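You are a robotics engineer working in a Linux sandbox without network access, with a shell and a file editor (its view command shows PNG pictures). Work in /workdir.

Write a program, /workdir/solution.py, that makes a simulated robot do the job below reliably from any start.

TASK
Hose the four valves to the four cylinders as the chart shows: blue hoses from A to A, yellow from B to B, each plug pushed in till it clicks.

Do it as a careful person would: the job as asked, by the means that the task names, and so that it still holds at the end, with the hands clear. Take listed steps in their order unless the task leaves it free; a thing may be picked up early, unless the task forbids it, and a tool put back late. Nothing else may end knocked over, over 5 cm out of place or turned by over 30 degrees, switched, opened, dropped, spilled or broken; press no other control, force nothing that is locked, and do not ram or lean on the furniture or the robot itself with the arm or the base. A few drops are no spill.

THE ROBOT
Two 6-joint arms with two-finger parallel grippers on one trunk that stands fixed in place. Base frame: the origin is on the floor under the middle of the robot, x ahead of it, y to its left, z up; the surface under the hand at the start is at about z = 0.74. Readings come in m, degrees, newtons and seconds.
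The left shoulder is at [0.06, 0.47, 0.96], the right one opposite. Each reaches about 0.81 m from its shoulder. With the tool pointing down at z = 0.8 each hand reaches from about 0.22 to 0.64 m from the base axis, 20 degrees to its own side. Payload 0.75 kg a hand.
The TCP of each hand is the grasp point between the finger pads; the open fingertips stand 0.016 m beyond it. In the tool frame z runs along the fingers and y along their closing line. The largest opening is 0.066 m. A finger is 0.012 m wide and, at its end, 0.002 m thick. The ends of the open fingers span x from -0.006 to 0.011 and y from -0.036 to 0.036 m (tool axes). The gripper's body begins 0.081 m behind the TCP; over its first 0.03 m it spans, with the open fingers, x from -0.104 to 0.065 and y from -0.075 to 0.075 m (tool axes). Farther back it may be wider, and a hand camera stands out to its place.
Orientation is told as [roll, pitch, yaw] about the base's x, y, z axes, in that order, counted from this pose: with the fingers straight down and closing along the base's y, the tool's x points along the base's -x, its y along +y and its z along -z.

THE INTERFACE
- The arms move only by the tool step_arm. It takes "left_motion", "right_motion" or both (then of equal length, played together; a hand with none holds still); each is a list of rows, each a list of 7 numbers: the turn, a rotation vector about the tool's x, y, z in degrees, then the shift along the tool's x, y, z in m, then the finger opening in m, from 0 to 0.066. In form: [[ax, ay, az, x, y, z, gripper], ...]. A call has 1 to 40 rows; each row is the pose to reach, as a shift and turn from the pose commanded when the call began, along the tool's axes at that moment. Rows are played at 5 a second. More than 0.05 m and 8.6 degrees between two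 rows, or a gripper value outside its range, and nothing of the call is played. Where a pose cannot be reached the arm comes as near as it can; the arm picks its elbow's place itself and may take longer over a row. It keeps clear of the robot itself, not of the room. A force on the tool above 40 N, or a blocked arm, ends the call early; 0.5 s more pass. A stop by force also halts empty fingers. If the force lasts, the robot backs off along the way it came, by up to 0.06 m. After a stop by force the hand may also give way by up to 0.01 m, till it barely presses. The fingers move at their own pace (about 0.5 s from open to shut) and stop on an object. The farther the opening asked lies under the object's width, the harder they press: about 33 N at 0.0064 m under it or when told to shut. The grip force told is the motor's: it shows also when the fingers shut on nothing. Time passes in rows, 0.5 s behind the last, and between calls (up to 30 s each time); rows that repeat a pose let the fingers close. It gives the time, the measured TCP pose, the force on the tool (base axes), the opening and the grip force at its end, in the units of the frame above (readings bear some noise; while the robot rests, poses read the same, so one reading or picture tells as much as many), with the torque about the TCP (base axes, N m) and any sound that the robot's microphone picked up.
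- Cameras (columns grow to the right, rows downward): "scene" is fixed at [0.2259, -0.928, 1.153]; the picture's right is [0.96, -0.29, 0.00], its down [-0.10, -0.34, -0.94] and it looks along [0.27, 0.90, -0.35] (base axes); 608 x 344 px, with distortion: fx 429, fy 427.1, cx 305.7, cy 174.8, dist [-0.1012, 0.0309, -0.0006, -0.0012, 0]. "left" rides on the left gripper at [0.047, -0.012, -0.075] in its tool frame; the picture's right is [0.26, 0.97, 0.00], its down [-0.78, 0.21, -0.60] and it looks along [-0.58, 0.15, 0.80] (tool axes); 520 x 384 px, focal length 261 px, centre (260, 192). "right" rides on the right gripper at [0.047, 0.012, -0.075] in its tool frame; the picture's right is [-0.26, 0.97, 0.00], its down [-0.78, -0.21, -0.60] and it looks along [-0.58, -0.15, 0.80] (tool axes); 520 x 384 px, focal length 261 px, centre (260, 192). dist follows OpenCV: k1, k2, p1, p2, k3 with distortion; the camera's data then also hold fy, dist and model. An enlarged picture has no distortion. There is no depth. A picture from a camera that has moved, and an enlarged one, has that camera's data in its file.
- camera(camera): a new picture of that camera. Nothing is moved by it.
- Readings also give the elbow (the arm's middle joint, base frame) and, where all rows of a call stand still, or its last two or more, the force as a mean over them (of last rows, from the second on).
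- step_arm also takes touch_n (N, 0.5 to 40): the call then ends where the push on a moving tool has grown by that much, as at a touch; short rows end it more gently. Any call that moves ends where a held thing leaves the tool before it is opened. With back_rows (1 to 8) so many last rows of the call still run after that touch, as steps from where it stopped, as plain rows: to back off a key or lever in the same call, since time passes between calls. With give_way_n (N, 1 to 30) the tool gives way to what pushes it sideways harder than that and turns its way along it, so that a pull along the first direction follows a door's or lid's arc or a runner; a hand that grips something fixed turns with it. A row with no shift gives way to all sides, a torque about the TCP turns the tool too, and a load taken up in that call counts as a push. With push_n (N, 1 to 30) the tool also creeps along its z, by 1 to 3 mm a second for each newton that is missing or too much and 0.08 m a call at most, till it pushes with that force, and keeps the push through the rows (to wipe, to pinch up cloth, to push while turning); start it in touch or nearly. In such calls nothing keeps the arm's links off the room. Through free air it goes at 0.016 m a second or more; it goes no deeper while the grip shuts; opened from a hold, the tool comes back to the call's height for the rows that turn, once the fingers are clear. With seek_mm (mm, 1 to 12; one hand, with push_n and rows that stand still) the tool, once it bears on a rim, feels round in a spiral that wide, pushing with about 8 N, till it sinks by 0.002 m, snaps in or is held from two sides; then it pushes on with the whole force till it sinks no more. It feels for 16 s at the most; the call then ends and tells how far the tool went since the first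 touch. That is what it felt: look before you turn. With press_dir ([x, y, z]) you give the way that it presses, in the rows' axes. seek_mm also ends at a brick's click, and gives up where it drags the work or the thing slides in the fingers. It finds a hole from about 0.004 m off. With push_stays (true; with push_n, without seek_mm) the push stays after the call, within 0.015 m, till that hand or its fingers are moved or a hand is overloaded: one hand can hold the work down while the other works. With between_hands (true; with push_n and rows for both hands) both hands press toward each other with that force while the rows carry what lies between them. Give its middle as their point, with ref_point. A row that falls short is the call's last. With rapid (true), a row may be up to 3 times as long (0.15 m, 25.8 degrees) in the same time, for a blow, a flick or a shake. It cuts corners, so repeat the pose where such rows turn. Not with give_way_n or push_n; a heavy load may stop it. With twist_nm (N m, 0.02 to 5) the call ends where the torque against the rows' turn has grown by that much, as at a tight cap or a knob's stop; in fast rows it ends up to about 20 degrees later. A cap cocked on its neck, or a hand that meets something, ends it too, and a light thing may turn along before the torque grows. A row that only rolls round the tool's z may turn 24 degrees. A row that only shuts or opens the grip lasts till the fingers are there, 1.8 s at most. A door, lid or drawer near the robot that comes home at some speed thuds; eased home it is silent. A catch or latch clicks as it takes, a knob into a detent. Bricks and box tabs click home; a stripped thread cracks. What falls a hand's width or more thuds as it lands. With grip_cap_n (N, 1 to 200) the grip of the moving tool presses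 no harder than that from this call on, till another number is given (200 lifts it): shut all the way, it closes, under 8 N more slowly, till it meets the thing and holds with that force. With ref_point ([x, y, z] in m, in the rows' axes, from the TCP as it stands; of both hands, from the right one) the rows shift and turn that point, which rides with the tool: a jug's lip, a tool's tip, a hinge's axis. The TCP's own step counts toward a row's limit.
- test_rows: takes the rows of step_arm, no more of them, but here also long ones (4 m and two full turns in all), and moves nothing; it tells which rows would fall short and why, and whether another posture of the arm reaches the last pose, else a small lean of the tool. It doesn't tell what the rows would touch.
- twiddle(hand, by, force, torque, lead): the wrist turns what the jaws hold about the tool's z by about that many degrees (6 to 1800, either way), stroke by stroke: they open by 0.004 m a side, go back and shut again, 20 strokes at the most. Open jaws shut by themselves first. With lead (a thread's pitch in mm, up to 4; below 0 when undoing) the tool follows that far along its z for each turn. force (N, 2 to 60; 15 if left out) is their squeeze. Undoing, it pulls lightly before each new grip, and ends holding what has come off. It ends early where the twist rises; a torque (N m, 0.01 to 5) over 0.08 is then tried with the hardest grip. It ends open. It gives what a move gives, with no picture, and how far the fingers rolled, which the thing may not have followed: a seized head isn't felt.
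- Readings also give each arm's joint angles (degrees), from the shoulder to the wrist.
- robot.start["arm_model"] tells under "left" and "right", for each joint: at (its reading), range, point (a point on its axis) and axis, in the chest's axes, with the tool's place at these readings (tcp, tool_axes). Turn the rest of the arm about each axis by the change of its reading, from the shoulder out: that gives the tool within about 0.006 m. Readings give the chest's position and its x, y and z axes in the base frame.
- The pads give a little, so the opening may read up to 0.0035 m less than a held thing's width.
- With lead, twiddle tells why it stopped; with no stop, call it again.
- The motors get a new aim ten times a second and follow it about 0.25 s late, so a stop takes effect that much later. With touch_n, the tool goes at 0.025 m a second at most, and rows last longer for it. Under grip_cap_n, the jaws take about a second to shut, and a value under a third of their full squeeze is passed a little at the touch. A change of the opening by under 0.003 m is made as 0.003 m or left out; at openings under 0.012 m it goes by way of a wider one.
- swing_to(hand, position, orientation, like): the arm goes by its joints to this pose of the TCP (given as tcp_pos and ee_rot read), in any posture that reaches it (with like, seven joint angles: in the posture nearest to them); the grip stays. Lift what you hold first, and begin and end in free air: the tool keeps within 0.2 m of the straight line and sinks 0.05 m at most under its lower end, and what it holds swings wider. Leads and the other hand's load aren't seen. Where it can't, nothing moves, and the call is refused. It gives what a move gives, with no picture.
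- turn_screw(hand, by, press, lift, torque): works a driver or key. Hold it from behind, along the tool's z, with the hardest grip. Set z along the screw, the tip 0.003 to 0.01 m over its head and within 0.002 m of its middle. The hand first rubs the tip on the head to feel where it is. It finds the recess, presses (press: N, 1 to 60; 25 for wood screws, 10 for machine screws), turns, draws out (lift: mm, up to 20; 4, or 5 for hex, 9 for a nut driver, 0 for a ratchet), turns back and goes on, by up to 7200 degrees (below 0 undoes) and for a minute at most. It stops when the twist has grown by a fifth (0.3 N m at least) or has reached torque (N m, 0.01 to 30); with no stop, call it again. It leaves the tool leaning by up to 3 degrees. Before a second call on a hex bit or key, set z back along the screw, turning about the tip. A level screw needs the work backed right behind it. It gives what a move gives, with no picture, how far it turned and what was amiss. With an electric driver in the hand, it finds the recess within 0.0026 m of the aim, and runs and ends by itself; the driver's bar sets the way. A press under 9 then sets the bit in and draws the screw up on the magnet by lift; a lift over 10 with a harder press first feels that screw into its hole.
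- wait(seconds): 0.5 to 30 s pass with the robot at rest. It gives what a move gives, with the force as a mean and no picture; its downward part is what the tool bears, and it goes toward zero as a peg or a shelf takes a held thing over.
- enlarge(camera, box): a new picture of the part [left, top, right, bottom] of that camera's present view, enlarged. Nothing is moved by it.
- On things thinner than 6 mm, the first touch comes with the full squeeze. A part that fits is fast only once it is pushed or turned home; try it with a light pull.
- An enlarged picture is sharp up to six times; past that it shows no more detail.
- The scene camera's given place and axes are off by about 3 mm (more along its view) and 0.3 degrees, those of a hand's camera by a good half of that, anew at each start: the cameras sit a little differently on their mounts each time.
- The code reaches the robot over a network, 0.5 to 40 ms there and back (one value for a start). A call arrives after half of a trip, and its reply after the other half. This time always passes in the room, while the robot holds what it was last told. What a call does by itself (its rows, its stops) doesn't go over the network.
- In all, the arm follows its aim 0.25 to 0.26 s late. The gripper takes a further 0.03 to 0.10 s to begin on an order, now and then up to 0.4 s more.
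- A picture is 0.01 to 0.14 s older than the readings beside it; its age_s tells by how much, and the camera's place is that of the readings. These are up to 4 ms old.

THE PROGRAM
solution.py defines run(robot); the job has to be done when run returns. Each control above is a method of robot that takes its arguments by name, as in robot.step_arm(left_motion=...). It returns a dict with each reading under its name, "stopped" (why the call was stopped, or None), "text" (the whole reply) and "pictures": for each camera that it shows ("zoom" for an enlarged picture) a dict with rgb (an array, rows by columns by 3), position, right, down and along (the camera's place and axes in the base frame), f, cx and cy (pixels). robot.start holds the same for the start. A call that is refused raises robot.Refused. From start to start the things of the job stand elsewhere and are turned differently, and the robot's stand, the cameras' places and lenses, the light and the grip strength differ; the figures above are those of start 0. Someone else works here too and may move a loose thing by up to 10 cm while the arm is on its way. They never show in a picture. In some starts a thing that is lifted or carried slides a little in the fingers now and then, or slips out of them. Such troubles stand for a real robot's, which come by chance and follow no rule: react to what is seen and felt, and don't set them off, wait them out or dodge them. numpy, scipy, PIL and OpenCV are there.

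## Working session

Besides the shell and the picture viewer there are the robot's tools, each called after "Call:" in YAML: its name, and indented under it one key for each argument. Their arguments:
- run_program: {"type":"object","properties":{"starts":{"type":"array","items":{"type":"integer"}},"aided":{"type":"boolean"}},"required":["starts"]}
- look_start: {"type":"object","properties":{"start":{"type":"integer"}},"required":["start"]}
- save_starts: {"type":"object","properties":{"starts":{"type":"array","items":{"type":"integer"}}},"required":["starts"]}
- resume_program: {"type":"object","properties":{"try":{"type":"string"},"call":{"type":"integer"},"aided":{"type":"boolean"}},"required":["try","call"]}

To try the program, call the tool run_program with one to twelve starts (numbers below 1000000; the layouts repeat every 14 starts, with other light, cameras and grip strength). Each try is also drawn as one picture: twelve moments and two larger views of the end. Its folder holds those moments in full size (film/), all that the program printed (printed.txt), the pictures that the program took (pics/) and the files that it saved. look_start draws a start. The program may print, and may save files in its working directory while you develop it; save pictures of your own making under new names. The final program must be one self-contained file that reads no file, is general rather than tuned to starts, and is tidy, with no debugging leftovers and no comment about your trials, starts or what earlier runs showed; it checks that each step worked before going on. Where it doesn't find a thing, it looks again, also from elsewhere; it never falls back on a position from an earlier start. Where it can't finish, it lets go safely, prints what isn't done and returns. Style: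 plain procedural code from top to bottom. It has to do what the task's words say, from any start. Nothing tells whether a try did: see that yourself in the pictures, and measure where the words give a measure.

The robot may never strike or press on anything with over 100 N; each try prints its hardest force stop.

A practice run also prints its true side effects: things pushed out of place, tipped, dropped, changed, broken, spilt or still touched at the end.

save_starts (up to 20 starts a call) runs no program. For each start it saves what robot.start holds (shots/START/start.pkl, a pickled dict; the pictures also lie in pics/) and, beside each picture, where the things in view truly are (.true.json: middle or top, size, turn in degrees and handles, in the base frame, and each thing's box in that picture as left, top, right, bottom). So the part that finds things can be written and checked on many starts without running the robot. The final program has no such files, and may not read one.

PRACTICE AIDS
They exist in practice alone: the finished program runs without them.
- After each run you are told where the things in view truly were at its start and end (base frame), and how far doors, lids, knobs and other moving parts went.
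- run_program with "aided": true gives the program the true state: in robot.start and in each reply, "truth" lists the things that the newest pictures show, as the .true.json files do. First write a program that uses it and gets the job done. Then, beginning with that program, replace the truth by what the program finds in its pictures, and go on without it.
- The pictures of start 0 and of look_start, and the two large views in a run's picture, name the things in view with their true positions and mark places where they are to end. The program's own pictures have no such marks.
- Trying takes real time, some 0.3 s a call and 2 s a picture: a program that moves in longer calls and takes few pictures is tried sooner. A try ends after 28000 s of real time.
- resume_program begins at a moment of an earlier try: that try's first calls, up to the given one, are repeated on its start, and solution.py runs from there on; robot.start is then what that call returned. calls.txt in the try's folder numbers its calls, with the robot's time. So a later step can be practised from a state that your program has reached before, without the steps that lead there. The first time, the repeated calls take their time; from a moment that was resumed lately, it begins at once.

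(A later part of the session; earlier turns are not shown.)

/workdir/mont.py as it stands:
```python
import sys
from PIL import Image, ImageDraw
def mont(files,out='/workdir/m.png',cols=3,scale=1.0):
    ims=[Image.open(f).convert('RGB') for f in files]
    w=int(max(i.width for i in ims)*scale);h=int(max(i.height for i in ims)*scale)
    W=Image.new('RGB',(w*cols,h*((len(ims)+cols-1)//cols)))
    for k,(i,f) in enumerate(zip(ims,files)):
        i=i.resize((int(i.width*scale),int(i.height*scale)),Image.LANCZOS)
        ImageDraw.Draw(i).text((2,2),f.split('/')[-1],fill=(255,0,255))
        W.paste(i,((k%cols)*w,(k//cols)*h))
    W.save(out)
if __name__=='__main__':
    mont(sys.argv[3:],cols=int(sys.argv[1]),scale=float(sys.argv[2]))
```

Call:
run_program:
  starts: [0,1,3]

```text
start 0: the program ran to its end; ended at 11 s after 11 calls; force stops 0; side effects: none; picture: runs/006_start0/film.png
truly, at the start (base frame, m): blue air hose middle [0.386, 0.311, 0.743]; blue hose plug middle [0.362, 0.211, 0.746], turned 5.0 degrees; blue hose plug middle [0.406, 0.211, 0.746], turned 13.0 degrees; blue air hose middle [0.473, 0.282, 0.743]; blue hose plug middle [0.441, 0.186, 0.746], turned 0.0 degrees; blue hose plug middle [0.484, 0.181, 0.746], turned 8.0 degrees; blue air hose middle [0.578, 0.277, 0.744]; blue hose plug middle [0.536, 0.183, 0.746], turned 169.0 degrees; blue hose plug middle [0.577, 0.176, 0.746], turned 167.0 degrees; blue air hose middle [0.631, 0.24, 0.744]; blue hose plug middle [0.62, 0.135, 0.746], turned 4.0 degrees; blue hose plug middle [0.66, 0.147, 0.746], turned 0.0 degrees; yellow air hose middle [0.381, -0.386, 0.743]; yellow hose plug middle [0.357, -0.287, 0.746], turned 5.0 degrees; yellow hose plug middle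 [0.401, -0.286, 0.746], turned 178.0 degrees; yellow air hose middle [0.477, -0.366, 0.743]
truly, at the end (base frame, m): blue air hose middle [0.386, 0.311, 0.743]; blue hose plug middle [0.362, 0.211, 0.746], turned 5.0 degrees; blue hose plug middle [0.406, 0.211, 0.746], turned 13.0 degrees; blue air hose middle [0.473, 0.282, 0.743]; blue hose plug middle [0.441, 0.186, 0.746], turned 0.0 degrees; blue hose plug middle [0.484, 0.181, 0.746], turned 8.0 degrees; blue air hose middle [0.578, 0.277, 0.744]; blue hose plug middle [0.577, 0.176, 0.746], turned 167.0 degrees; blue air hose middle [0.631, 0.24, 0.744]; blue hose plug middle [0.62, 0.135, 0.746], turned 4.0 degrees; blue hose plug middle [0.66, 0.147, 0.746], turned 0.0 degrees; yellow air hose middle [0.381, -0.386, 0.743]; yellow hose plug middle [0.357, -0.287, 0.746], turned 5.0 degrees; yellow hose plug middle [0.401, -0.286, 0.746], turned 178.0 degrees; yellow air hose middle [0.477, -0.366, 0.743]; yellow hose plug middle [0.439, -0.271, 0.746], turned 13.0 degrees
[0.4087 0.0181 0.9768] [array([46.3153, 45.587 , 36.865 , 17.4877, 93.1102, 49.2731]), array([  46.3153,   45.587 ,   36.865 , -162.5123,  -93.1102, -130.7269])]
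[ 0.4082 -0.02    0.9763] [array([46.2137, 44.857 , 38.318 , 17.4852, 92.4508, 48.9594]), array([  46.2137,   44.857 ,   38.318 , -162.5148,  -92.4508, -131.0406])]

start 1: the program ran to its end; ended at 11 s after 11 calls; force stops 0; side effects: none; picture: runs/006_start1/film.png
truly, at the start (base frame, m): blue air hose middle [0.262, 0.3, 0.743]; blue hose plug middle [0.236, 0.202, 0.746], turned 4.0 degrees; blue hose plug middle [0.279, 0.2, 0.746], turned 11.0 degrees; blue air hose middle [0.372, 0.301, 0.745]; blue hose plug middle [0.346, 0.204, 0.746], turned 174.0 degrees; blue hose plug middle [0.382, 0.2, 0.746], turned 177.0 degrees; blue air hose middle [0.43, 0.269, 0.744]; blue hose plug middle [0.432, 0.171, 0.746], turned 16.0 degrees; blue hose plug middle [0.468, 0.172, 0.746], turned 13.0 degrees; blue air hose middle [0.525, 0.277, 0.743]; blue hose plug middle [0.545, 0.176, 0.746], turned 24.0 degrees; blue hose plug middle [0.584, 0.196, 0.746], turned 25.0 degrees; yellow air hose middle [0.269, -0.368, 0.743]; yellow hose plug middle [0.26, -0.267, 0.746], turned -3.0 degrees; yellow hose plug middle [0.304, -0.272, 0.746], turned 170.0 degrees; yellow air hose middle [0.348, -0.391, 0.743]
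truly, at the end (base frame, m): blue air hose middle [0.262, 0.3, 0.743]; blue hose plug middle [0.236, 0.202, 0.746], turned 4.0 degrees; blue hose plug middle [0.279, 0.2, 0.746], turned 11.0 degrees; blue air hose middle [0.372, 0.301, 0.745]; blue hose plug middle [0.346, 0.204, 0.746], turned 174.0 degrees; blue hose plug middle [0.382, 0.2, 0.746], turned 177.0 degrees; blue air hose middle [0.43, 0.269, 0.744]; blue hose plug middle [0.432, 0.171, 0.746], turned 16.0 degrees; blue air hose middle [0.525, 0.277, 0.743]; blue hose plug middle [0.584, 0.196, 0.746], turned 25.0 degrees; yellow air hose middle [0.269, -0.368, 0.743]; yellow hose plug middle [0.26, -0.267, 0.746], turned -3.0 degrees; yellow hose plug middle [0.304, -0.272, 0.746], turned 170.0 degrees; yellow air hose middle [0.348, -0.391, 0.743]; yellow hose plug middle [0.338, -0.289, 0.746], turned -3.0 degrees; yellow hose plug middle [0.382, -0.294, 0.746], turned 170.0 degrees
[0.4082 0.0196 0.9763] [array([46.2494, 44.9703, 38.0993, 17.4838, 92.5408, 49.0249]), array([  46.2494,   44.9703,   38.0993, -162.5162,  -92.5408, -130.9751])]
[ 0.4077 -0.0186  0.9763] [array([46.3541, 45.1206, 37.8326, 17.4771, 92.6205, 49.1592]), array([  46.3541,   45.1206,   37.8326, -162.5229,  -92.6205, -130.8408])]

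start 3: the program ran to its end; ended at 11 s after 11 calls; force stops 0; side effects: none; picture: runs/006_start3/film.png
truly, at the start (base frame, m): blue air hose middle [0.31, 0.26, 0.744]; blue hose plug middle [0.327, 0.159, 0.746], turned -159.0 degrees; blue hose plug middle [0.374, 0.179, 0.747], turned -77.0 degrees; blue air hose middle [0.376, 0.206, 0.744]; blue hose plug middle [0.349, 0.1, 0.746], turned 175.0 degrees; blue hose plug middle [0.393, 0.113, 0.746], turned -5.0 degrees; blue air hose middle [0.436, 0.227, 0.744]; blue hose plug middle [0.459, 0.137, 0.747], turned 4.0 degrees; blue hose plug middle [0.501, 0.139, 0.746], turned 28.0 degrees; blue air hose middle [0.594, 0.244, 0.743]; blue hose plug middle [0.584, 0.142, 0.746], turned 14.0 degrees; blue hose plug middle [0.628, 0.148, 0.746], turned 22.0 degrees; yellow air hose middle [0.268, -0.458, 0.743]; yellow hose plug middle [0.281, -0.353, 0.746], turned -18.0 degrees; yellow hose plug middle [0.321, -0.375, 0.747], turned -18.0 degrees; yellow air hose middle [0.348, -0.405, 0.744]
truly, at the end (base frame, m): blue air hose middle [0.31, 0.26, 0.744]; blue hose plug middle [0.327, 0.159, 0.746], turned -159.0 degrees; blue hose plug middle [0.374, 0.179, 0.747], turned -77.0 degrees; blue air hose middle [0.376, 0.206, 0.744]; blue hose plug middle [0.349, 0.1, 0.746], turned 175.0 degrees; blue hose plug middle [0.393, 0.113, 0.746], turned -5.0 degrees; blue air hose middle [0.436, 0.227, 0.744]; blue hose plug middle [0.459, 0.137, 0.747], turned 4.0 degrees; blue hose plug middle [0.501, 0.139, 0.746], turned 28.0 degrees; blue air hose middle [0.594, 0.244, 0.743]; blue hose plug middle [0.584, 0.142, 0.746], turned 14.0 degrees; blue hose plug middle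 [0.628, 0.148, 0.746], turned 22.0 degrees; yellow air hose middle [0.268, -0.458, 0.743]; yellow hose plug middle [0.281, -0.353, 0.746], turned -18.0 degrees; yellow hose plug middle [0.321, -0.375, 0.747], turned -18.0 degrees; yellow air hose middle [0.348, -0.405, 0.744]
[0.4064 0.0201 0.9765] [array([46.3438, 44.3372, 39.2309, 17.4704, 92.0371, 48.9646]), array([  46.3438,   44.3372,   39.2309, -162.5296,  -92.0371, -131.0354])]
[ 0.407  -0.0188  0.976 ] [array([46.3968, 44.8706, 38.3501, 17.4702, 92.3527, 49.1192]), array([  46.3968,   44.8706,   38.3501, -162.5298,  -92.3527, -130.8808])]
```

```bash
cd /workdir; python3 mont.py 5 0.75 $(for d in $(ls -d runs/* | tail -3); do ls $d/pics/*.png | grep -v 000_; done)
```

```text
(no output)
```

View /workdir/m.png

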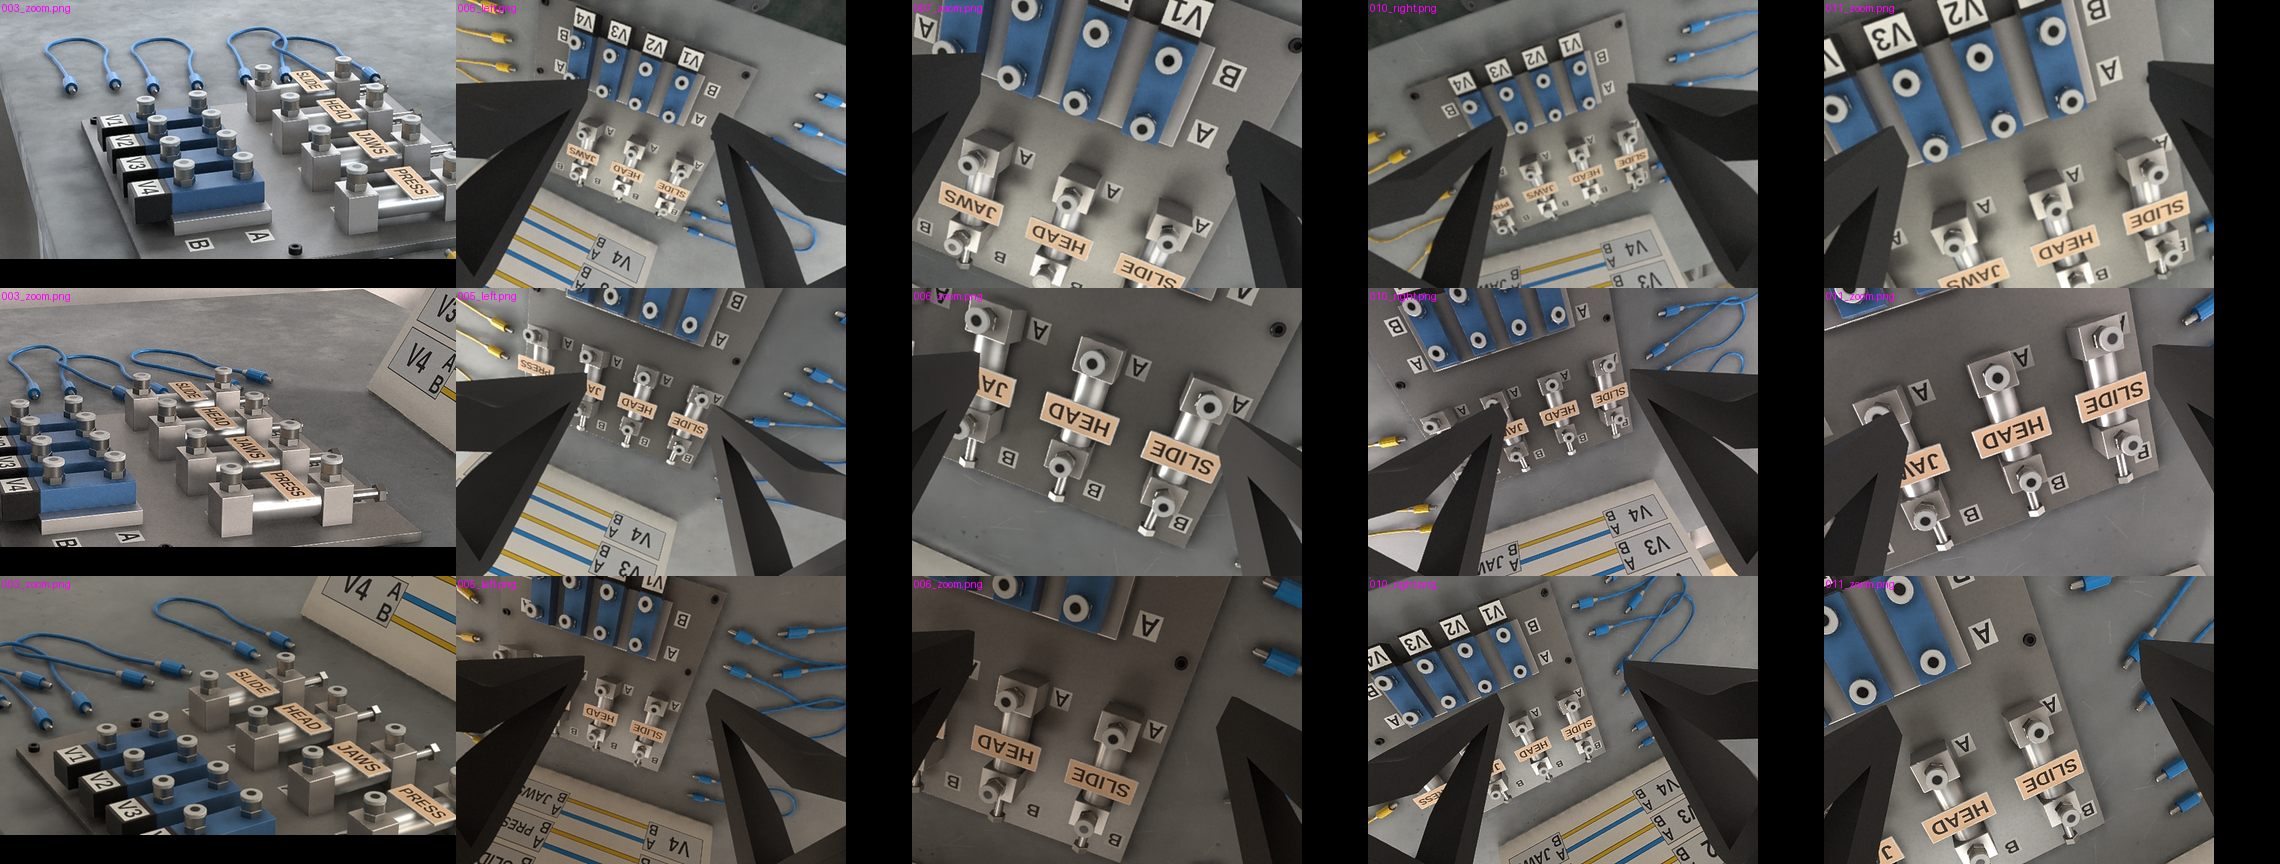

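```bash
cd /workdir; cat > dev.py <<'EOF'
import json, numpy as np, cv2
from PIL import Image
np.set_printoptions(precision=4,suppress=True,linewidth=150)
def load(f):
    f=f.replace('.png','')
    p=json.load(open(f+'.json'))
    p={k:(np.array(v) if isinstance(v,list) else v) for k,v in p.items()}
    p['rgb']=np.array(Image.open(f+'.png').convert('RGB')); return p
def proj(pic,P):
    d=np.asarray(P)-pic['position']; z=d@pic['along']
    return np.stack([pic['cx']+pic['f']*(d@pic['right'])/z,pic['cy']+pic['f']*(d@pic['down'])/z],-1)
def ray(pic,u):
    return pic['along']+pic['right']*(u[0]-pic['cx'])/pic['f']+pic['down']*(u[1]-pic['cy'])/pic['f']
def onz(pic,u,z):
    r=ray(pic,u); return pic['position']+r*(z-pic['position'][2])/r[2]
def grid(f,s=2.5,out='m.png',box=None):
    im=Image.open(f).convert('RGB'); x0,y0=0,0
    if box: im=im.crop(box); x0,y0=box[:2]
    a=np.array(im.resize((int(im.width*s),int(im.height*s)),Image.BICUBIC))
    for x in range(-x0%50,im.width,50):
        for y in range(-y0%50,im.height,50):
            cv2.drawMarker(a,(int((x+.5)*s),int((y+.5)*s)),(255,0,0),cv2.MARKER_CROSS,6)
        cv2.putText(a,str(x+x0),(int(x*s),12),0,.4,(255,0,0))
    for y in range(-y0%50,im.height,50): cv2.putText(a,str(y+y0),(0,int(y*s)),0,.4,(255,0,0))
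    Image.fromarray(a).save(out)
EOF
python3 -c "
from dev import *
grid('runs/003_start0/pics/006_zoom.png',3)"
```

```text
(no output)
```

View /workdir/m.png

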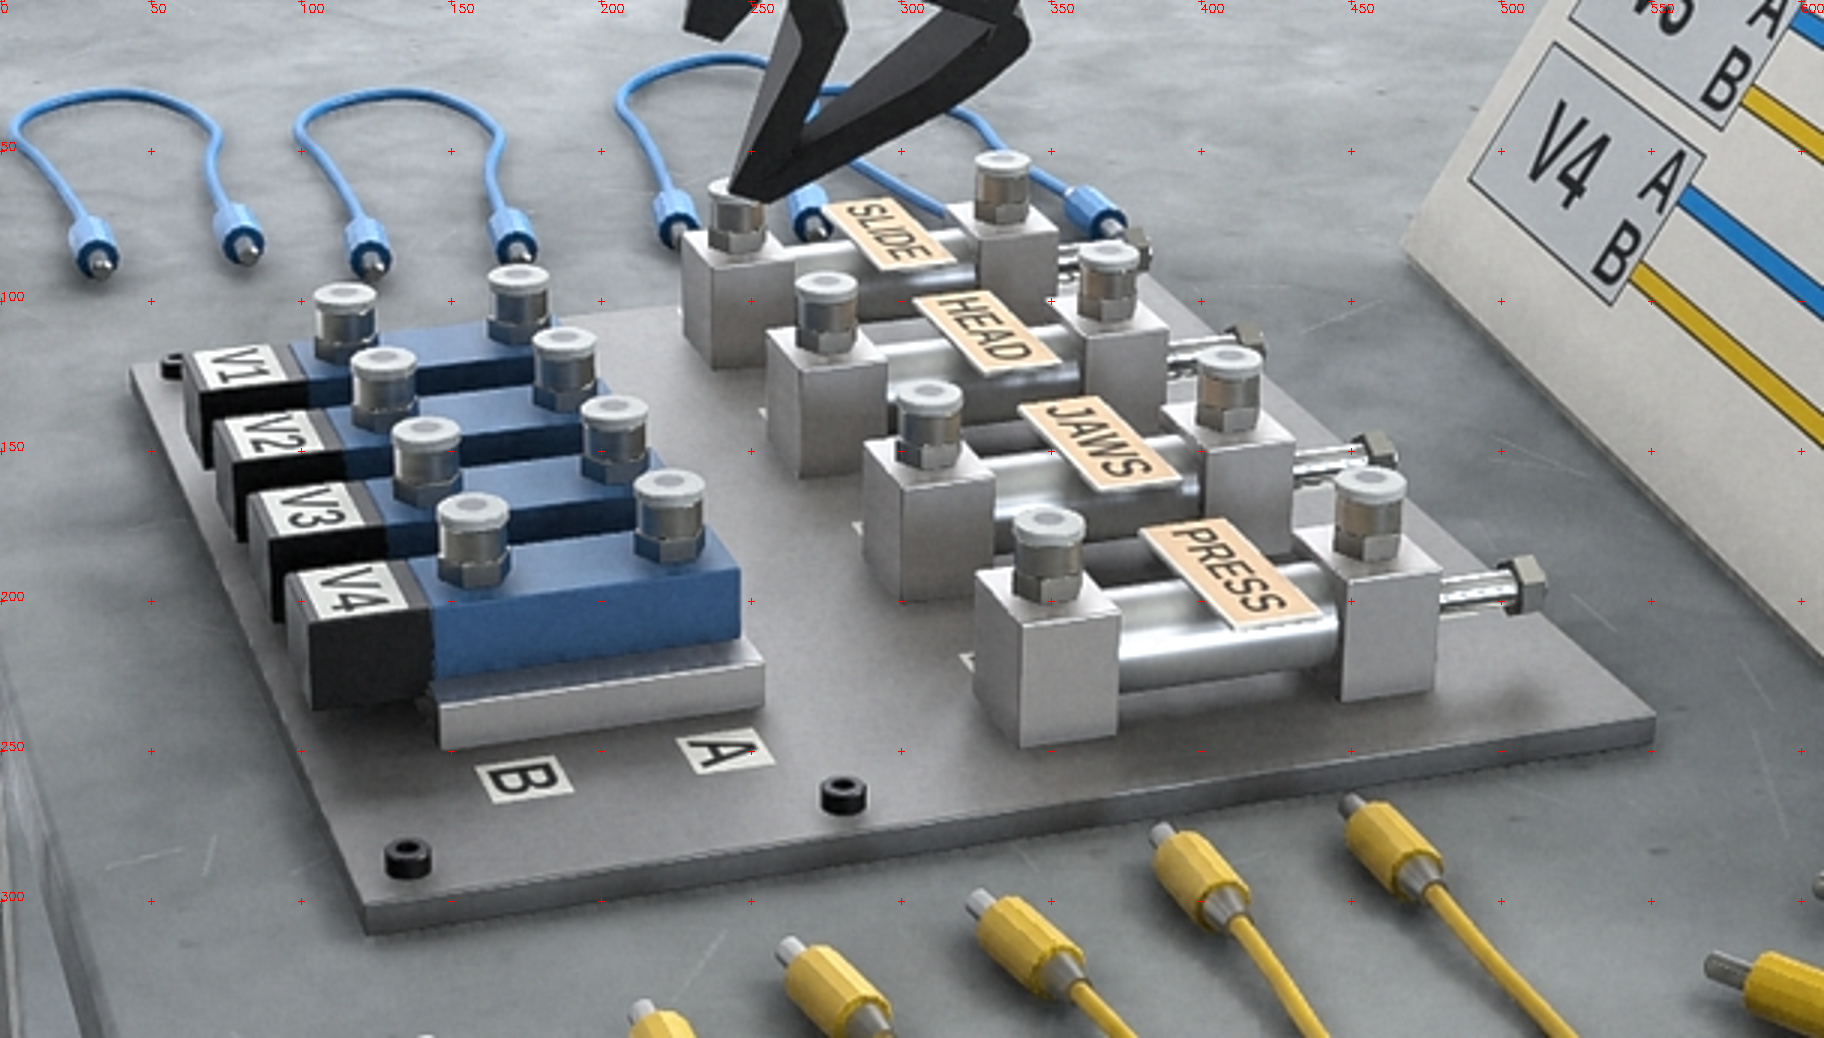

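```bash
cd /workdir; cat > t.py <<'EOF'
from dev import *
pic=load('runs/003_start0/pics/006_zoom')
U=lambda u:np.array(u)/3.0
zt=0.74
def height(base,u):
    zs=np.arange(0.73,0.83,0.0001); P=np.c_[np.tile(base[:2],(len(zs),1)),zs]
    return zs[np.argmin(np.linalg.norm(proj(pic,P)-U(u),axis=1))]
b0=onz(pic,U((368,935)),zt); b1=onz(pic,U((1654,742)),zt)
zp=(height(b0,(366,907))+height(b1,(1655,714)))/2; print('plate top',zp)
P0,P1,P2=[onz(pic,U(u),zp) for u in [(366,907),(1655,714),(131,365)]]
ex=(P1-P0)/np.linalg.norm(P1-P0); ey=np.cross([0,0,1],ex); print(P0,ex,np.linalg.norm(P1-P0),(P2-P0)@ex,(P2-P0)@ey)
L=lambda P:np.round(1000*np.array([(P-P0)@ex,(P-P0)@ey,P[2]-zt]),1)
def show(n,us,z): print(n,*[L(onz(pic,U(u),z)) for u in us])
m=onz(pic,U((442,748)),zp); zm=height(m,(441,709)); show('manifold',[(441,709),(763,661)],zm)
v=onz(pic,U((740,637)),zm); zv=height(v,(741,568)); show('valve',[(431,606),(741,568),(409,559),(308,622),(287,572),(384,525),(343,450),(305,378)],zv)
c=onz(pic,U((1020,747)),zp); zc=height(c,(1020,626)); show('cyl',[(1020,626),(1119,613),(976,574),(1346,582),(1441,570),(901,487),(801,370),(713,265)],zc)
for z in np.arange(0.016,0.022,0.001):
  show('vp',[(473,506),(670,483),(426,428),(345,293),(519,274)],zv+z)
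for z in np.arange(0.016,0.022,0.001):
  show('cp',[(1049,519),(1371,480),(929,392),(826,281),(1002,159)],zc+z)
show('B',[(474,765),(557,753),(574,791),(491,804)],zp);show('A',[(675,738),(755,727),(775,763),(694,774)],zp)
for z in (0,0.002,0.004):show('lab',[(1141,530),(1223,519),(1321,618),(1236,629)],zc+z)
show('screw',[(407,848),(843,785)],zp+0.004)
show('V4',[(298,573),(388,561),(408,607),(318,619)],zv)
EOF
python3 t.py
```

```text
plate top 0.7469499999999981
[ 0.3669 -0.2047  0.7469] [1.     0.0092 0.    ] 0.30182394906043475 0.004924015825078202 0.3247454209495581
manifold [32.3 66.5 16.7] [109.   68.6  16.7]
valve [34.5 83.4 34.4] [108.   82.3  34.4] [ 35.7 110.4  34.4] [ 6.2 83.3 34.4] [  7.1 111.6  34.4] [ 34.6 131.5  34.4] [ 35.2 180.1  34.4] [ 36.2 231.1  34.4]
cyl [156.   28.2  37. ] [179.7  27.9  37. ] [156.6  57.5  37. ] [235.6  28.   37. ] [259.4  27.5  37. ] [157.5 110.7  37. ] [159.  191.6  37. ] [161.  275.3  37. ]
vp [ 48.8 100.   50.4] [96.  99.4 50.4] [ 49.6 149.6  50.4] [ 51.1 248.   50.4] [ 98.5 248.5  50.4]
vp [48.3 97.7 51.4] [95.3 97.1 51.4] [ 49.  147.2  51.4] [ 50.5 245.3  51.4] [ 97.8 245.8  51.4]
vp [47.8 95.4 52.4] [94.6 94.9 52.4] [ 48.5 144.8  52.4] [ 50.  242.6  52.4] [ 97.1 243.1  52.4]
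vp [47.2 93.2 53.4] [94.  92.6 53.4] [ 47.9 142.4  53.4] [ 49.4 240.   53.4] [ 96.5 240.4  53.4]
vp [46.7 90.9 54.4] [93.3 90.3 54.4] [ 47.4 140.   54.4] [ 48.9 237.3  54.4] [ 95.8 237.8  54.4]
vp [46.1 88.6 55.4] [92.6 88.1 55.4] [ 46.8 137.6  55.4] [ 48.3 234.6  55.4] [ 95.1 235.1  55.4]
cp [170.2  47.7  53. ] [249.9  46.5  53. ] [171.2 129.3  53. ] [172.6 212.   53. ] [253.9 293.9  53. ]
cp [169.3  45.6  54. ] [248.8  44.4  54. ] [170.3 126.9  54. ] [171.7 209.4  54. ] [252.7 291.1  54. ]
cp [168.5  43.4  55. ] [247.7  42.2  55. ] [169.4 124.5  55. ] [170.8 206.8  55. ] [251.6 288.3  55. ]
cp [167.6  41.3  56. ] [246.6  40.1  56. ] [168.5 122.2  56. ] [169.9 204.2  56. ] [250.5 285.4  56. ]
cp [166.7  39.2  57. ] [245.5  38.   57. ] [167.6 119.8  57. ] [169.  201.6  57. ] [249.4 282.6  57. ]
cp [165.8  37.   58. ] [244.4  35.8  58. ] [166.7 117.4  58. ] [168.2 199.1  58. ] [248.3 279.8  58. ]
B [37.2 56.2  6.9] [56.4 56.4  6.9] [55.1 37.4  6.9] [36.2 36.9  6.9]
A [83.8 55.6  6.9] [102.8  55.5   6.9] [101.6  37.    6.9] [82.8 37.3  6.9]
lab [202.6  69.4  37. ] [223.7  69.6  37. ] [221.8  11.9  37. ] [201.2  12.3  37. ]
lab [200.7  65.2  39. ] [221.7  65.4  39. ] [219.8   8.   39. ] [199.4   8.4  39. ]
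lab [198.9  61.   41. ] [219.7  61.2  41. ] [217.8   4.1  41. ] [197.5   4.5  41. ]
screw [12.4 15.3 10.9] [110.1  15.   10.9]
V4 [  9.4 110.3  34.4] [ 30.8 110.7  34.4] [29.4 84.4 34.4] [ 8.6 84.2 34.4]
```

```bash
cd /workdir; cat > board.py <<'EOF'
import numpy as np, cv2
from scipy.spatial.transform import Rotation as Rot
D=dict(px0=0,px1=302,py=165,pz=7,mx0=32,mx1=109,my=99,mz=17,vx0=34.5,vx1=108,vw=14,vz=34.5,vp=49,sx0=6,lx0=9,lx1=30,lw=13,
 vb=47.5,va=95,vt=52.5,ca=168,cb=247,cp=81.5,ct=55,cw=15,cl=12,cz=37,ox0=200,ox1=221,ow=29,oz=39,rc=7.7,rh=3.4,
 ty=119,tb=46.5,ta=93,ts=9.5,sy=150,sx1=12.4,sx2=110,sr=4.8,sz=11,ua=168,ub=247,uy=26,us=7,br=12)
COL=dict(table=(115,118,118),plate=(105,103,100),metal=(150,148,145),blue=(40,90,145),black=(25,25,25),white=(200,198,190),orange=(215,175,135),collar=(185,185,183),hole=(70,70,70),steel=(95,92,88))
def model(D):
    d=type('D',(),D); B=[];C=[]
    B.append((d.px0,d.px1,-d.py,d.py,0,d.pz,'plate'))
    B.append((d.mx0,d.mx1,-d.my,d.my,d.pz,d.mz,'metal'))
    for k in (1.5,.5,-.5,-1.5):
        y=k*d.vp
        B.append((d.vx0,d.vx1,y-d.vw,y+d.vw,d.mz,d.vz,'blue'))
        B.append((d.sx0,d.vx0,y-d.vw,y+d.vw,d.mz-4,d.vz,'black'))
        B.append((d.lx0,d.lx1,y-d.lw,y+d.lw,d.vz,d.vz+.1,'white'))
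        ports=[(d.vb,y,d.vz,d.vt),(d.va,y,d.vz,d.vt)]
        y=k*d.cp
        for x,u in ((d.ca,d.ua),(d.cb,d.ub)):
            B.append((x-d.cl,x+d.cl,y-d.cw,y+d.cw,d.pz,d.cz,'metal')); ports.append((x,y,d.cz,d.ct))
            B.append((u-d.us,u+d.us,y+d.uy-d.us,y+d.uy+d.us,d.pz,d.pz+.1,'white'))
        B.append((d.ca+d.cl,d.cb-d.cl,y-d.br,y+d.br,d.pz+5,d.cz-6,'barrel'))
        B.append((d.ox0,d.ox1,y-d.ow,y+d.ow,d.oz-.5,d.oz,'orange'))
        for x,y,z0,z1 in ports:
            C+=[(x,y,d.rc-.4,z0,z1-2.5,'steel'),(x,y,d.rc,z1-2.5,z1,'collar'),(x,y,d.rh,z1,z1+.05,'hole')]
    for s in (-1,1):
        for x in (d.tb,d.ta): B.append((x-d.ts,x+d.ts,s*d.ty-d.ts,s*d.ty+d.ts,d.pz,d.pz+.1,'white'))
        for x in (d.sx1,d.sx2): C.append((x,s*d.sy,d.sr,d.pz,d.sz,'black'))
    return B,C
COL['barrel']=COL['metal']
def arrays(D,counts=None):
    B,C=model(D)
    P=[];T=[];W=[]
    cnt=[]
    for i,(x0,x1,y0,y1,z0,z1,c) in enumerate(B):
        if c=='barrel': continue
        cs=np.array([[x0,y0,z1],[x1,y0,z1],[x1,y1,z1],[x0,y1,z1]],float)
        for a,b in zip(cs,np.roll(cs,-1,0)):
            n=counts[len(cnt)] if counts else max(3,int(np.linalg.norm(b-a)/(12 if c=='plate' else 4))); cnt.append(n)
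            for t in (np.arange(n)+1)/(n+1): P.append(a+(b-a)*t);T.append((b-a)/np.linalg.norm(b-a));W.append(i)
    for i,(x,y,r,z0,z1,c) in enumerate(C):
        if c=='steel': continue
        for a in np.arange(12)*np.pi/6:
            P.append([x+r*np.cos(a),y+r*np.sin(a),z1]);T.append([-np.sin(a),np.cos(a),0]);W.append(len(B)+i)
    return dict(B=np.array([b[:6] for b in B])/1000,C=np.array([c[:5] for c in C])/1000,col=np.array([COL[b[-1]] for b in B+C]+[COL['table']],float),
                name=np.array([b[-1] for b in B+C]+['table']),P=np.array(P)/1000,T=np.array(T),W=np.array(W),cnt=cnt)
def cast(M,o,d):
    d=np.where(np.abs(d)<1e-9,1e-9,d); inv=1/d
    a=(M['B'][:,0::2]-o)[None]*inv[:,None]; b=(M['B'][:,1::2]-o)[None]*inv[:,None]
    lo=np.minimum(a,b); t0=lo.max(2); t1=np.maximum(a,b).min(2)
    tb=np.where((t0<=t1)&(t0>0),t0,np.inf); topb=lo[:,:,2]>=t0
    q=o[:2]-M['C'][:,:2]; A=(d[:,:2]**2).sum(1)[:,None]; Bq=d[:,:2]@q.T; disc=Bq**2-A*((q**2).sum(1)-M['C'][:,2]**2)
    root=np.sqrt(np.maximum(disc,0)); za=(M['C'][:,3]-o[2])*inv[:,2:]; zb=(M['C'][:,4]-o[2])*inv[:,2:]
    zl=np.minimum(za,zb); t0=np.maximum((-Bq-root)/A,zl); t1=np.minimum((-Bq+root)/A,np.maximum(za,zb))
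    tc=np.where((disc>0)&(t0<=t1)&(t0>0),t0,np.inf)
    t=np.c_[tb,tc,np.full(len(d),1e3)]; k=t.argmin(1); i=np.arange(len(d))
    return t[i,k],k,np.c_[topb,zl>=t0,np.ones(len(d),bool)][i,k]
def shade(M,o,d):
    t,k,top=cast(M,o,d); return M['col'][k]*np.where(top,1,0.65)[:,None],k
def pix(pic,cam,P):
    X=(P-cam[0])@cam[1]; return X[...,:2]/X[...,2:]*pic['f']+[pic['cx'],pic['cy']]
def rays(pic,cam,u):
    return np.c_[(u-[pic['cx'],pic['cy']])/pic['f'],np.ones(len(u))]@cam[1].T
def sample(img,u):
    u=(u-0.5).astype(np.float32); return cv2.remap(img,u[...,0],u[...,1],cv2.INTER_LINEAR,borderMode=cv2.BORDER_REPLICATE)
def visible(M,pic,cam):
    H,W=pic['rgb'].shape[:2]; P=M['P']; X=(P-cam[0])@cam[1]; u=pix(pic,cam,P)
    i=np.where((X[:,2]>0.02)&(u[:,0]>4)&(u[:,0]<W-4)&(u[:,1]>4)&(u[:,1]<H-4))[0]
    i=i[cast(M,cam[0],P[i]-cam[0])[0]>0.995]
    t=pix(pic,cam,P[i]+M['T'][i]*1e-4)-u[i]; t/=np.linalg.norm(t,axis=1)[:,None]; n=np.c_[t[:,1],-t[:,0]]
    a,ka=shade(M,cam[0],rays(pic,cam,u[i]+n*1.2)); b,kb=shade(M,cam[0],rays(pic,cam,u[i]-n*1.2))
    e=np.log(a+15)-np.log(b+15); ok=np.linalg.norm(e,axis=1)>0.5
    ok&=~(np.isin(M['name'][ka],['metal','barrel','plate','table'])&np.isin(M['name'][kb],['metal','barrel','plate','table']))
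    return i[ok],n[ok],e[ok]
def search(img,u,n,e,reach):
    s=np.arange(-reach-1,reach+1.01,0.5); v=sample(img,u[:,None]+s[None,:,None]*n[:,None])
    g=v[:,4:]-v[:,:-4]; s=s[2:-2]; en=np.linalg.norm(e,axis=1)
    sc=np.einsum('ijk,ik->ij',g,e/en[:,None]); sc=sc-0.5*np.sqrt(np.maximum((g**2).sum(2)-sc**2,0))
    k=np.clip((np.minimum(sc,0.45*en[:,None])*(1-0.5*(s/reach)**2)*((sc>=np.roll(sc,1,1))&(sc>=np.roll(sc,-1,1)))).argmax(1),1,len(s)-2); i=np.arange(len(u))
    a,b,c=sc[i,k-1],sc[i,k],sc[i,k+1]
    off=s[k]+0.5*np.clip(0.5*(a-c)/np.minimum(a-2*b+c,-1e-6),-1,1)
    return off,np.clip((b/en-0.08)/0.2,0,1)
def logimg(pic,s=0.8): return cv2.GaussianBlur(np.log(pic['rgb'].astype(np.float32)+15),(0,0),s)
def nudge(cam,x,c):
    R=Rot.from_rotvec(x[3:]).as_matrix(); return c+R@(cam[0]-c)+x[:3],R@cam[1]
def refine(M,pic,cam,reaches=(10,7,5,3,2,2),sig=(0.01,0.08)):
    img=logimg(pic); tot=np.zeros(6)
    for reach in reaches:
        i,n,e=visible(M,pic,cam); P=M['P'][i]; u=pix(pic,cam,P); off,w0=search(img,u,n,e,reach)
        goal=u+n*off[:,None]; c=P.mean(0)
        for it in range(4):
            u=pix(pic,cam,P); r=((goal-u)*n).sum(1)
            J=np.stack([((pix(pic,nudge(cam,x*1e-5,c),P)-u)*n).sum(1)/1e-5 for x in np.eye(6)],1)
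            w=w0/(1+(r/(reach*(0.6 if it<2 else 0.3)))**2)**2
            L=np.diag(np.repeat((reach/np.array(sig))**2,3))
            x=np.linalg.solve(J.T@(J*w[:,None])+L,J.T@(w*r)-L@tot); tot+=x; cam=nudge(cam,x,c)
    good=(np.abs(r)<1)*w0
    return cam,dict(n=len(i),good=good.sum(),rms=np.sqrt((w*r*r).sum()/w.sum()),i=i,nrm=n,goal=goal,w=w)
def camof(pic,pose):
    R=Rot.from_euler('z',pose[2],degrees=True).as_matrix()
    return R.T@(pic['position']-[pose[0],pose[1],0.74]),R.T@np.c_[pic['right'],pic['down'],pic['along']]
def draw(M,pic,cam,info,s=2):
    a=cv2.resize(pic['rgb'],None,fx=s,fy=s,interpolation=cv2.INTER_CUBIC)
    for u,w in zip(pix(pic,cam,M['P'][info['i']]),info['w']):
        cv2.circle(a,(int(u[0]*s),int(u[1]*s)),1,(0,255,0) if w>0.3 else (255,0,0),-1)
    return a
def locate(M,pic):
    """coarse plate pose from the blue valve tops and the orange tags"""
    res=0.004; xs=np.arange(0.1,0.9,res); ys=np.arange(-0.45,0.45,res)
    G=np.stack(np.meshgrid(xs,ys,[0.775],indexing='ij'),-1)[:,:,0]
    cam=(pic['position'],np.c_[pic['right'],pic['down'],pic['along']])
    u=pix(pic,cam,G); H,W=pic['rgb'].shape[:2]
    ins=(u[...,0]>0)&(u[...,0]<W)&(u[...,1]>0)&(u[...,1]<H)&((G-cam[0])@cam[1][:,2]>0.02)
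    L=sample(logimg(pic),u); ch=L[...,2]-L[...,0]; ch-=np.median(ch[ins])
    blue=np.clip((ch-0.3)/0.2,0,1)*ins; orange=np.clip((-ch-0.12)/0.1,0,1)*(ch>-0.7)*ins
    best=(-1e9,)
    n=48; g=np.arange(-n,n+1)*res; X,Y=np.meshgrid(g,g,indexing='ij')
    for yaw in np.arange(-40,41,2.):
        c,s=np.cos(np.radians(yaw)),np.sin(np.radians(yaw)); x=c*X+s*Y+0.14; y=-s*X+c*Y; sc=0
        for name,m in (('blue',blue),('orange',orange)):
            T=np.zeros(X.shape,np.float32)
            for b in M['B'][M['name'][:len(M['B'])]==name]: T[(x>b[0])&(x<b[1])&(y>b[2])&(y<b[3])]=1
            T=cv2.GaussianBlur(T,(0,0),1); T-=0.8*cv2.GaussianBlur(T,(0,0),4)
            sc=sc+cv2.filter2D(m.astype(np.float32),-1,T,borderType=cv2.BORDER_CONSTANT)
        k=np.unravel_index(sc.argmax(),sc.shape)
        if sc[k]>best[0]: best=(sc[k],np.array([xs[k[0]]-0.14*c,ys[k[1]]-0.14*s,yaw]))
    return best
def undist(pic):
    if 'dist' not in pic: return pic
    K=np.array([[pic['f'],0,pic['cx']],[0,pic['fy'],pic['cy']],[0,0,1]]); N=K.copy(); N[1,1]=pic['f']
    q={k:v for k,v in pic.items() if k!='dist'}; q['rgb']=cv2.undistort(pic['rgb'],K,pic['dist'],None,N); return q
EOF
cat > t.py <<'EOF'
from dev import *
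from board import *
import glob,time
M=arrays(D); print(len(M['P']))
ims=[]
for f in ['runs/003_start0/pics/006_zoom','runs/003_start0/pics/003_right','runs/006_start0/pics/006_left','runs/006_start3/pics/005_left']:
    pic=load(f); t=time.time(); sc,pose=locate(M,pic); t1=time.time(); cam,info=refine(M,pic,camof(pic,pose))
    print(f,sc,pose,info['n'],info['good'],info['rms'],t1-t,time.time()-t1)
    a=np.zeros((576,912,3),np.uint8); b=draw(M,pic,cam,info,1.5); a[:b.shape[0],:b.shape[1]]=b; ims.append(a)
Image.fromarray(np.vstack([np.hstack(ims[:2]),np.hstack(ims[2:])])).save('m.png')
for i in range(14):
    print(i,*[(np.round(locate(M,undist(load(f'shots/{i}/pics/000_{c}')))[1],3)) for c in ['scene','right','left']])
EOF
python3 t.py
```

```text
1592
runs/003_start0/pics/006_zoom 197.83652 [ 0.368 -0.058  0.   ] 853 190.95732759203256 0.378138605104477 0.20329952239990234 0.178178071975708
runs/003_start0/pics/003_right 251.05702 [ 0.36  -0.042  0.   ] 750 297.4682205065127 0.3650598611737835 0.19977736473083496 0.16619110107421875
runs/006_start0/pics/006_left 245.52512 [ 0.3483 -0.0362 -4.    ] 1028 618.2038057453859 0.36514566688566497 0.19954180717468262 0.1983954906463623
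runs/006_start3/pics/005_left 217.8298 [ 0.308 -0.102  0.   ] 780 378.65903397872006 0.329002120654158 0.1957716941833496 0.1569974422454834
0 [ 0.368 -0.11   0.   ] [ 0.352 -0.039  2.   ] [ 0.344 -0.032 -4.   ]
1 [ 0.256 -0.075  2.   ] [ 0.272 -0.05   0.   ] [ 0.252 -0.05   0.   ]
2 [ 0.312 -0.018  0.   ] [ 0.332 -0.003  2.   ] [ 0.28   0.024 -4.   ]
3 [ 0.304 -0.102  0.   ] [ 0.308 -0.148  4.   ] [ 0.316 -0.102  0.   ]
4 [ 0.252 -0.118  0.   ] [ 0.264 -0.11   0.   ] [ 0.252 -0.078  0.   ]
5 [ 0.356 -0.014  0.   ] [ 0.352 -0.006  0.   ] [0.373 0.015 6.   ]
6 [ 0.316 -0.002  0.   ] [ 0.308 -0.004 -4.   ] [0.304 0.006 0.   ]
7 [ 0.256 -0.07   0.   ] [ 0.272 -0.05   0.   ] [ 0.256 -0.057 -2.   ]
8 [ 0.308 -0.058  0.   ] [ 0.328 -0.074  0.   ] [ 0.312 -0.034  0.   ]
9 [ 0.256 -0.018  0.   ] [0.24  0.053 2.   ] [ 0.224  0.044 -4.   ]
10 [ 0.264 -0.018  0.   ] [ 0.272  0.048 -4.   ] [0.26  0.033 2.   ]
11 [0.252 0.049 2.   ] [0.24  0.045 2.   ] [0.256 0.041 2.   ]
12 [ 0.364 -0.111  2.   ] [ 0.365 -0.125  6.   ] [ 0.368 -0.114  0.   ]
13 [ 0.308 -0.062  0.   ] [ 0.304 -0.038  0.   ] [ 0.348 -0.062 20.   ]
```

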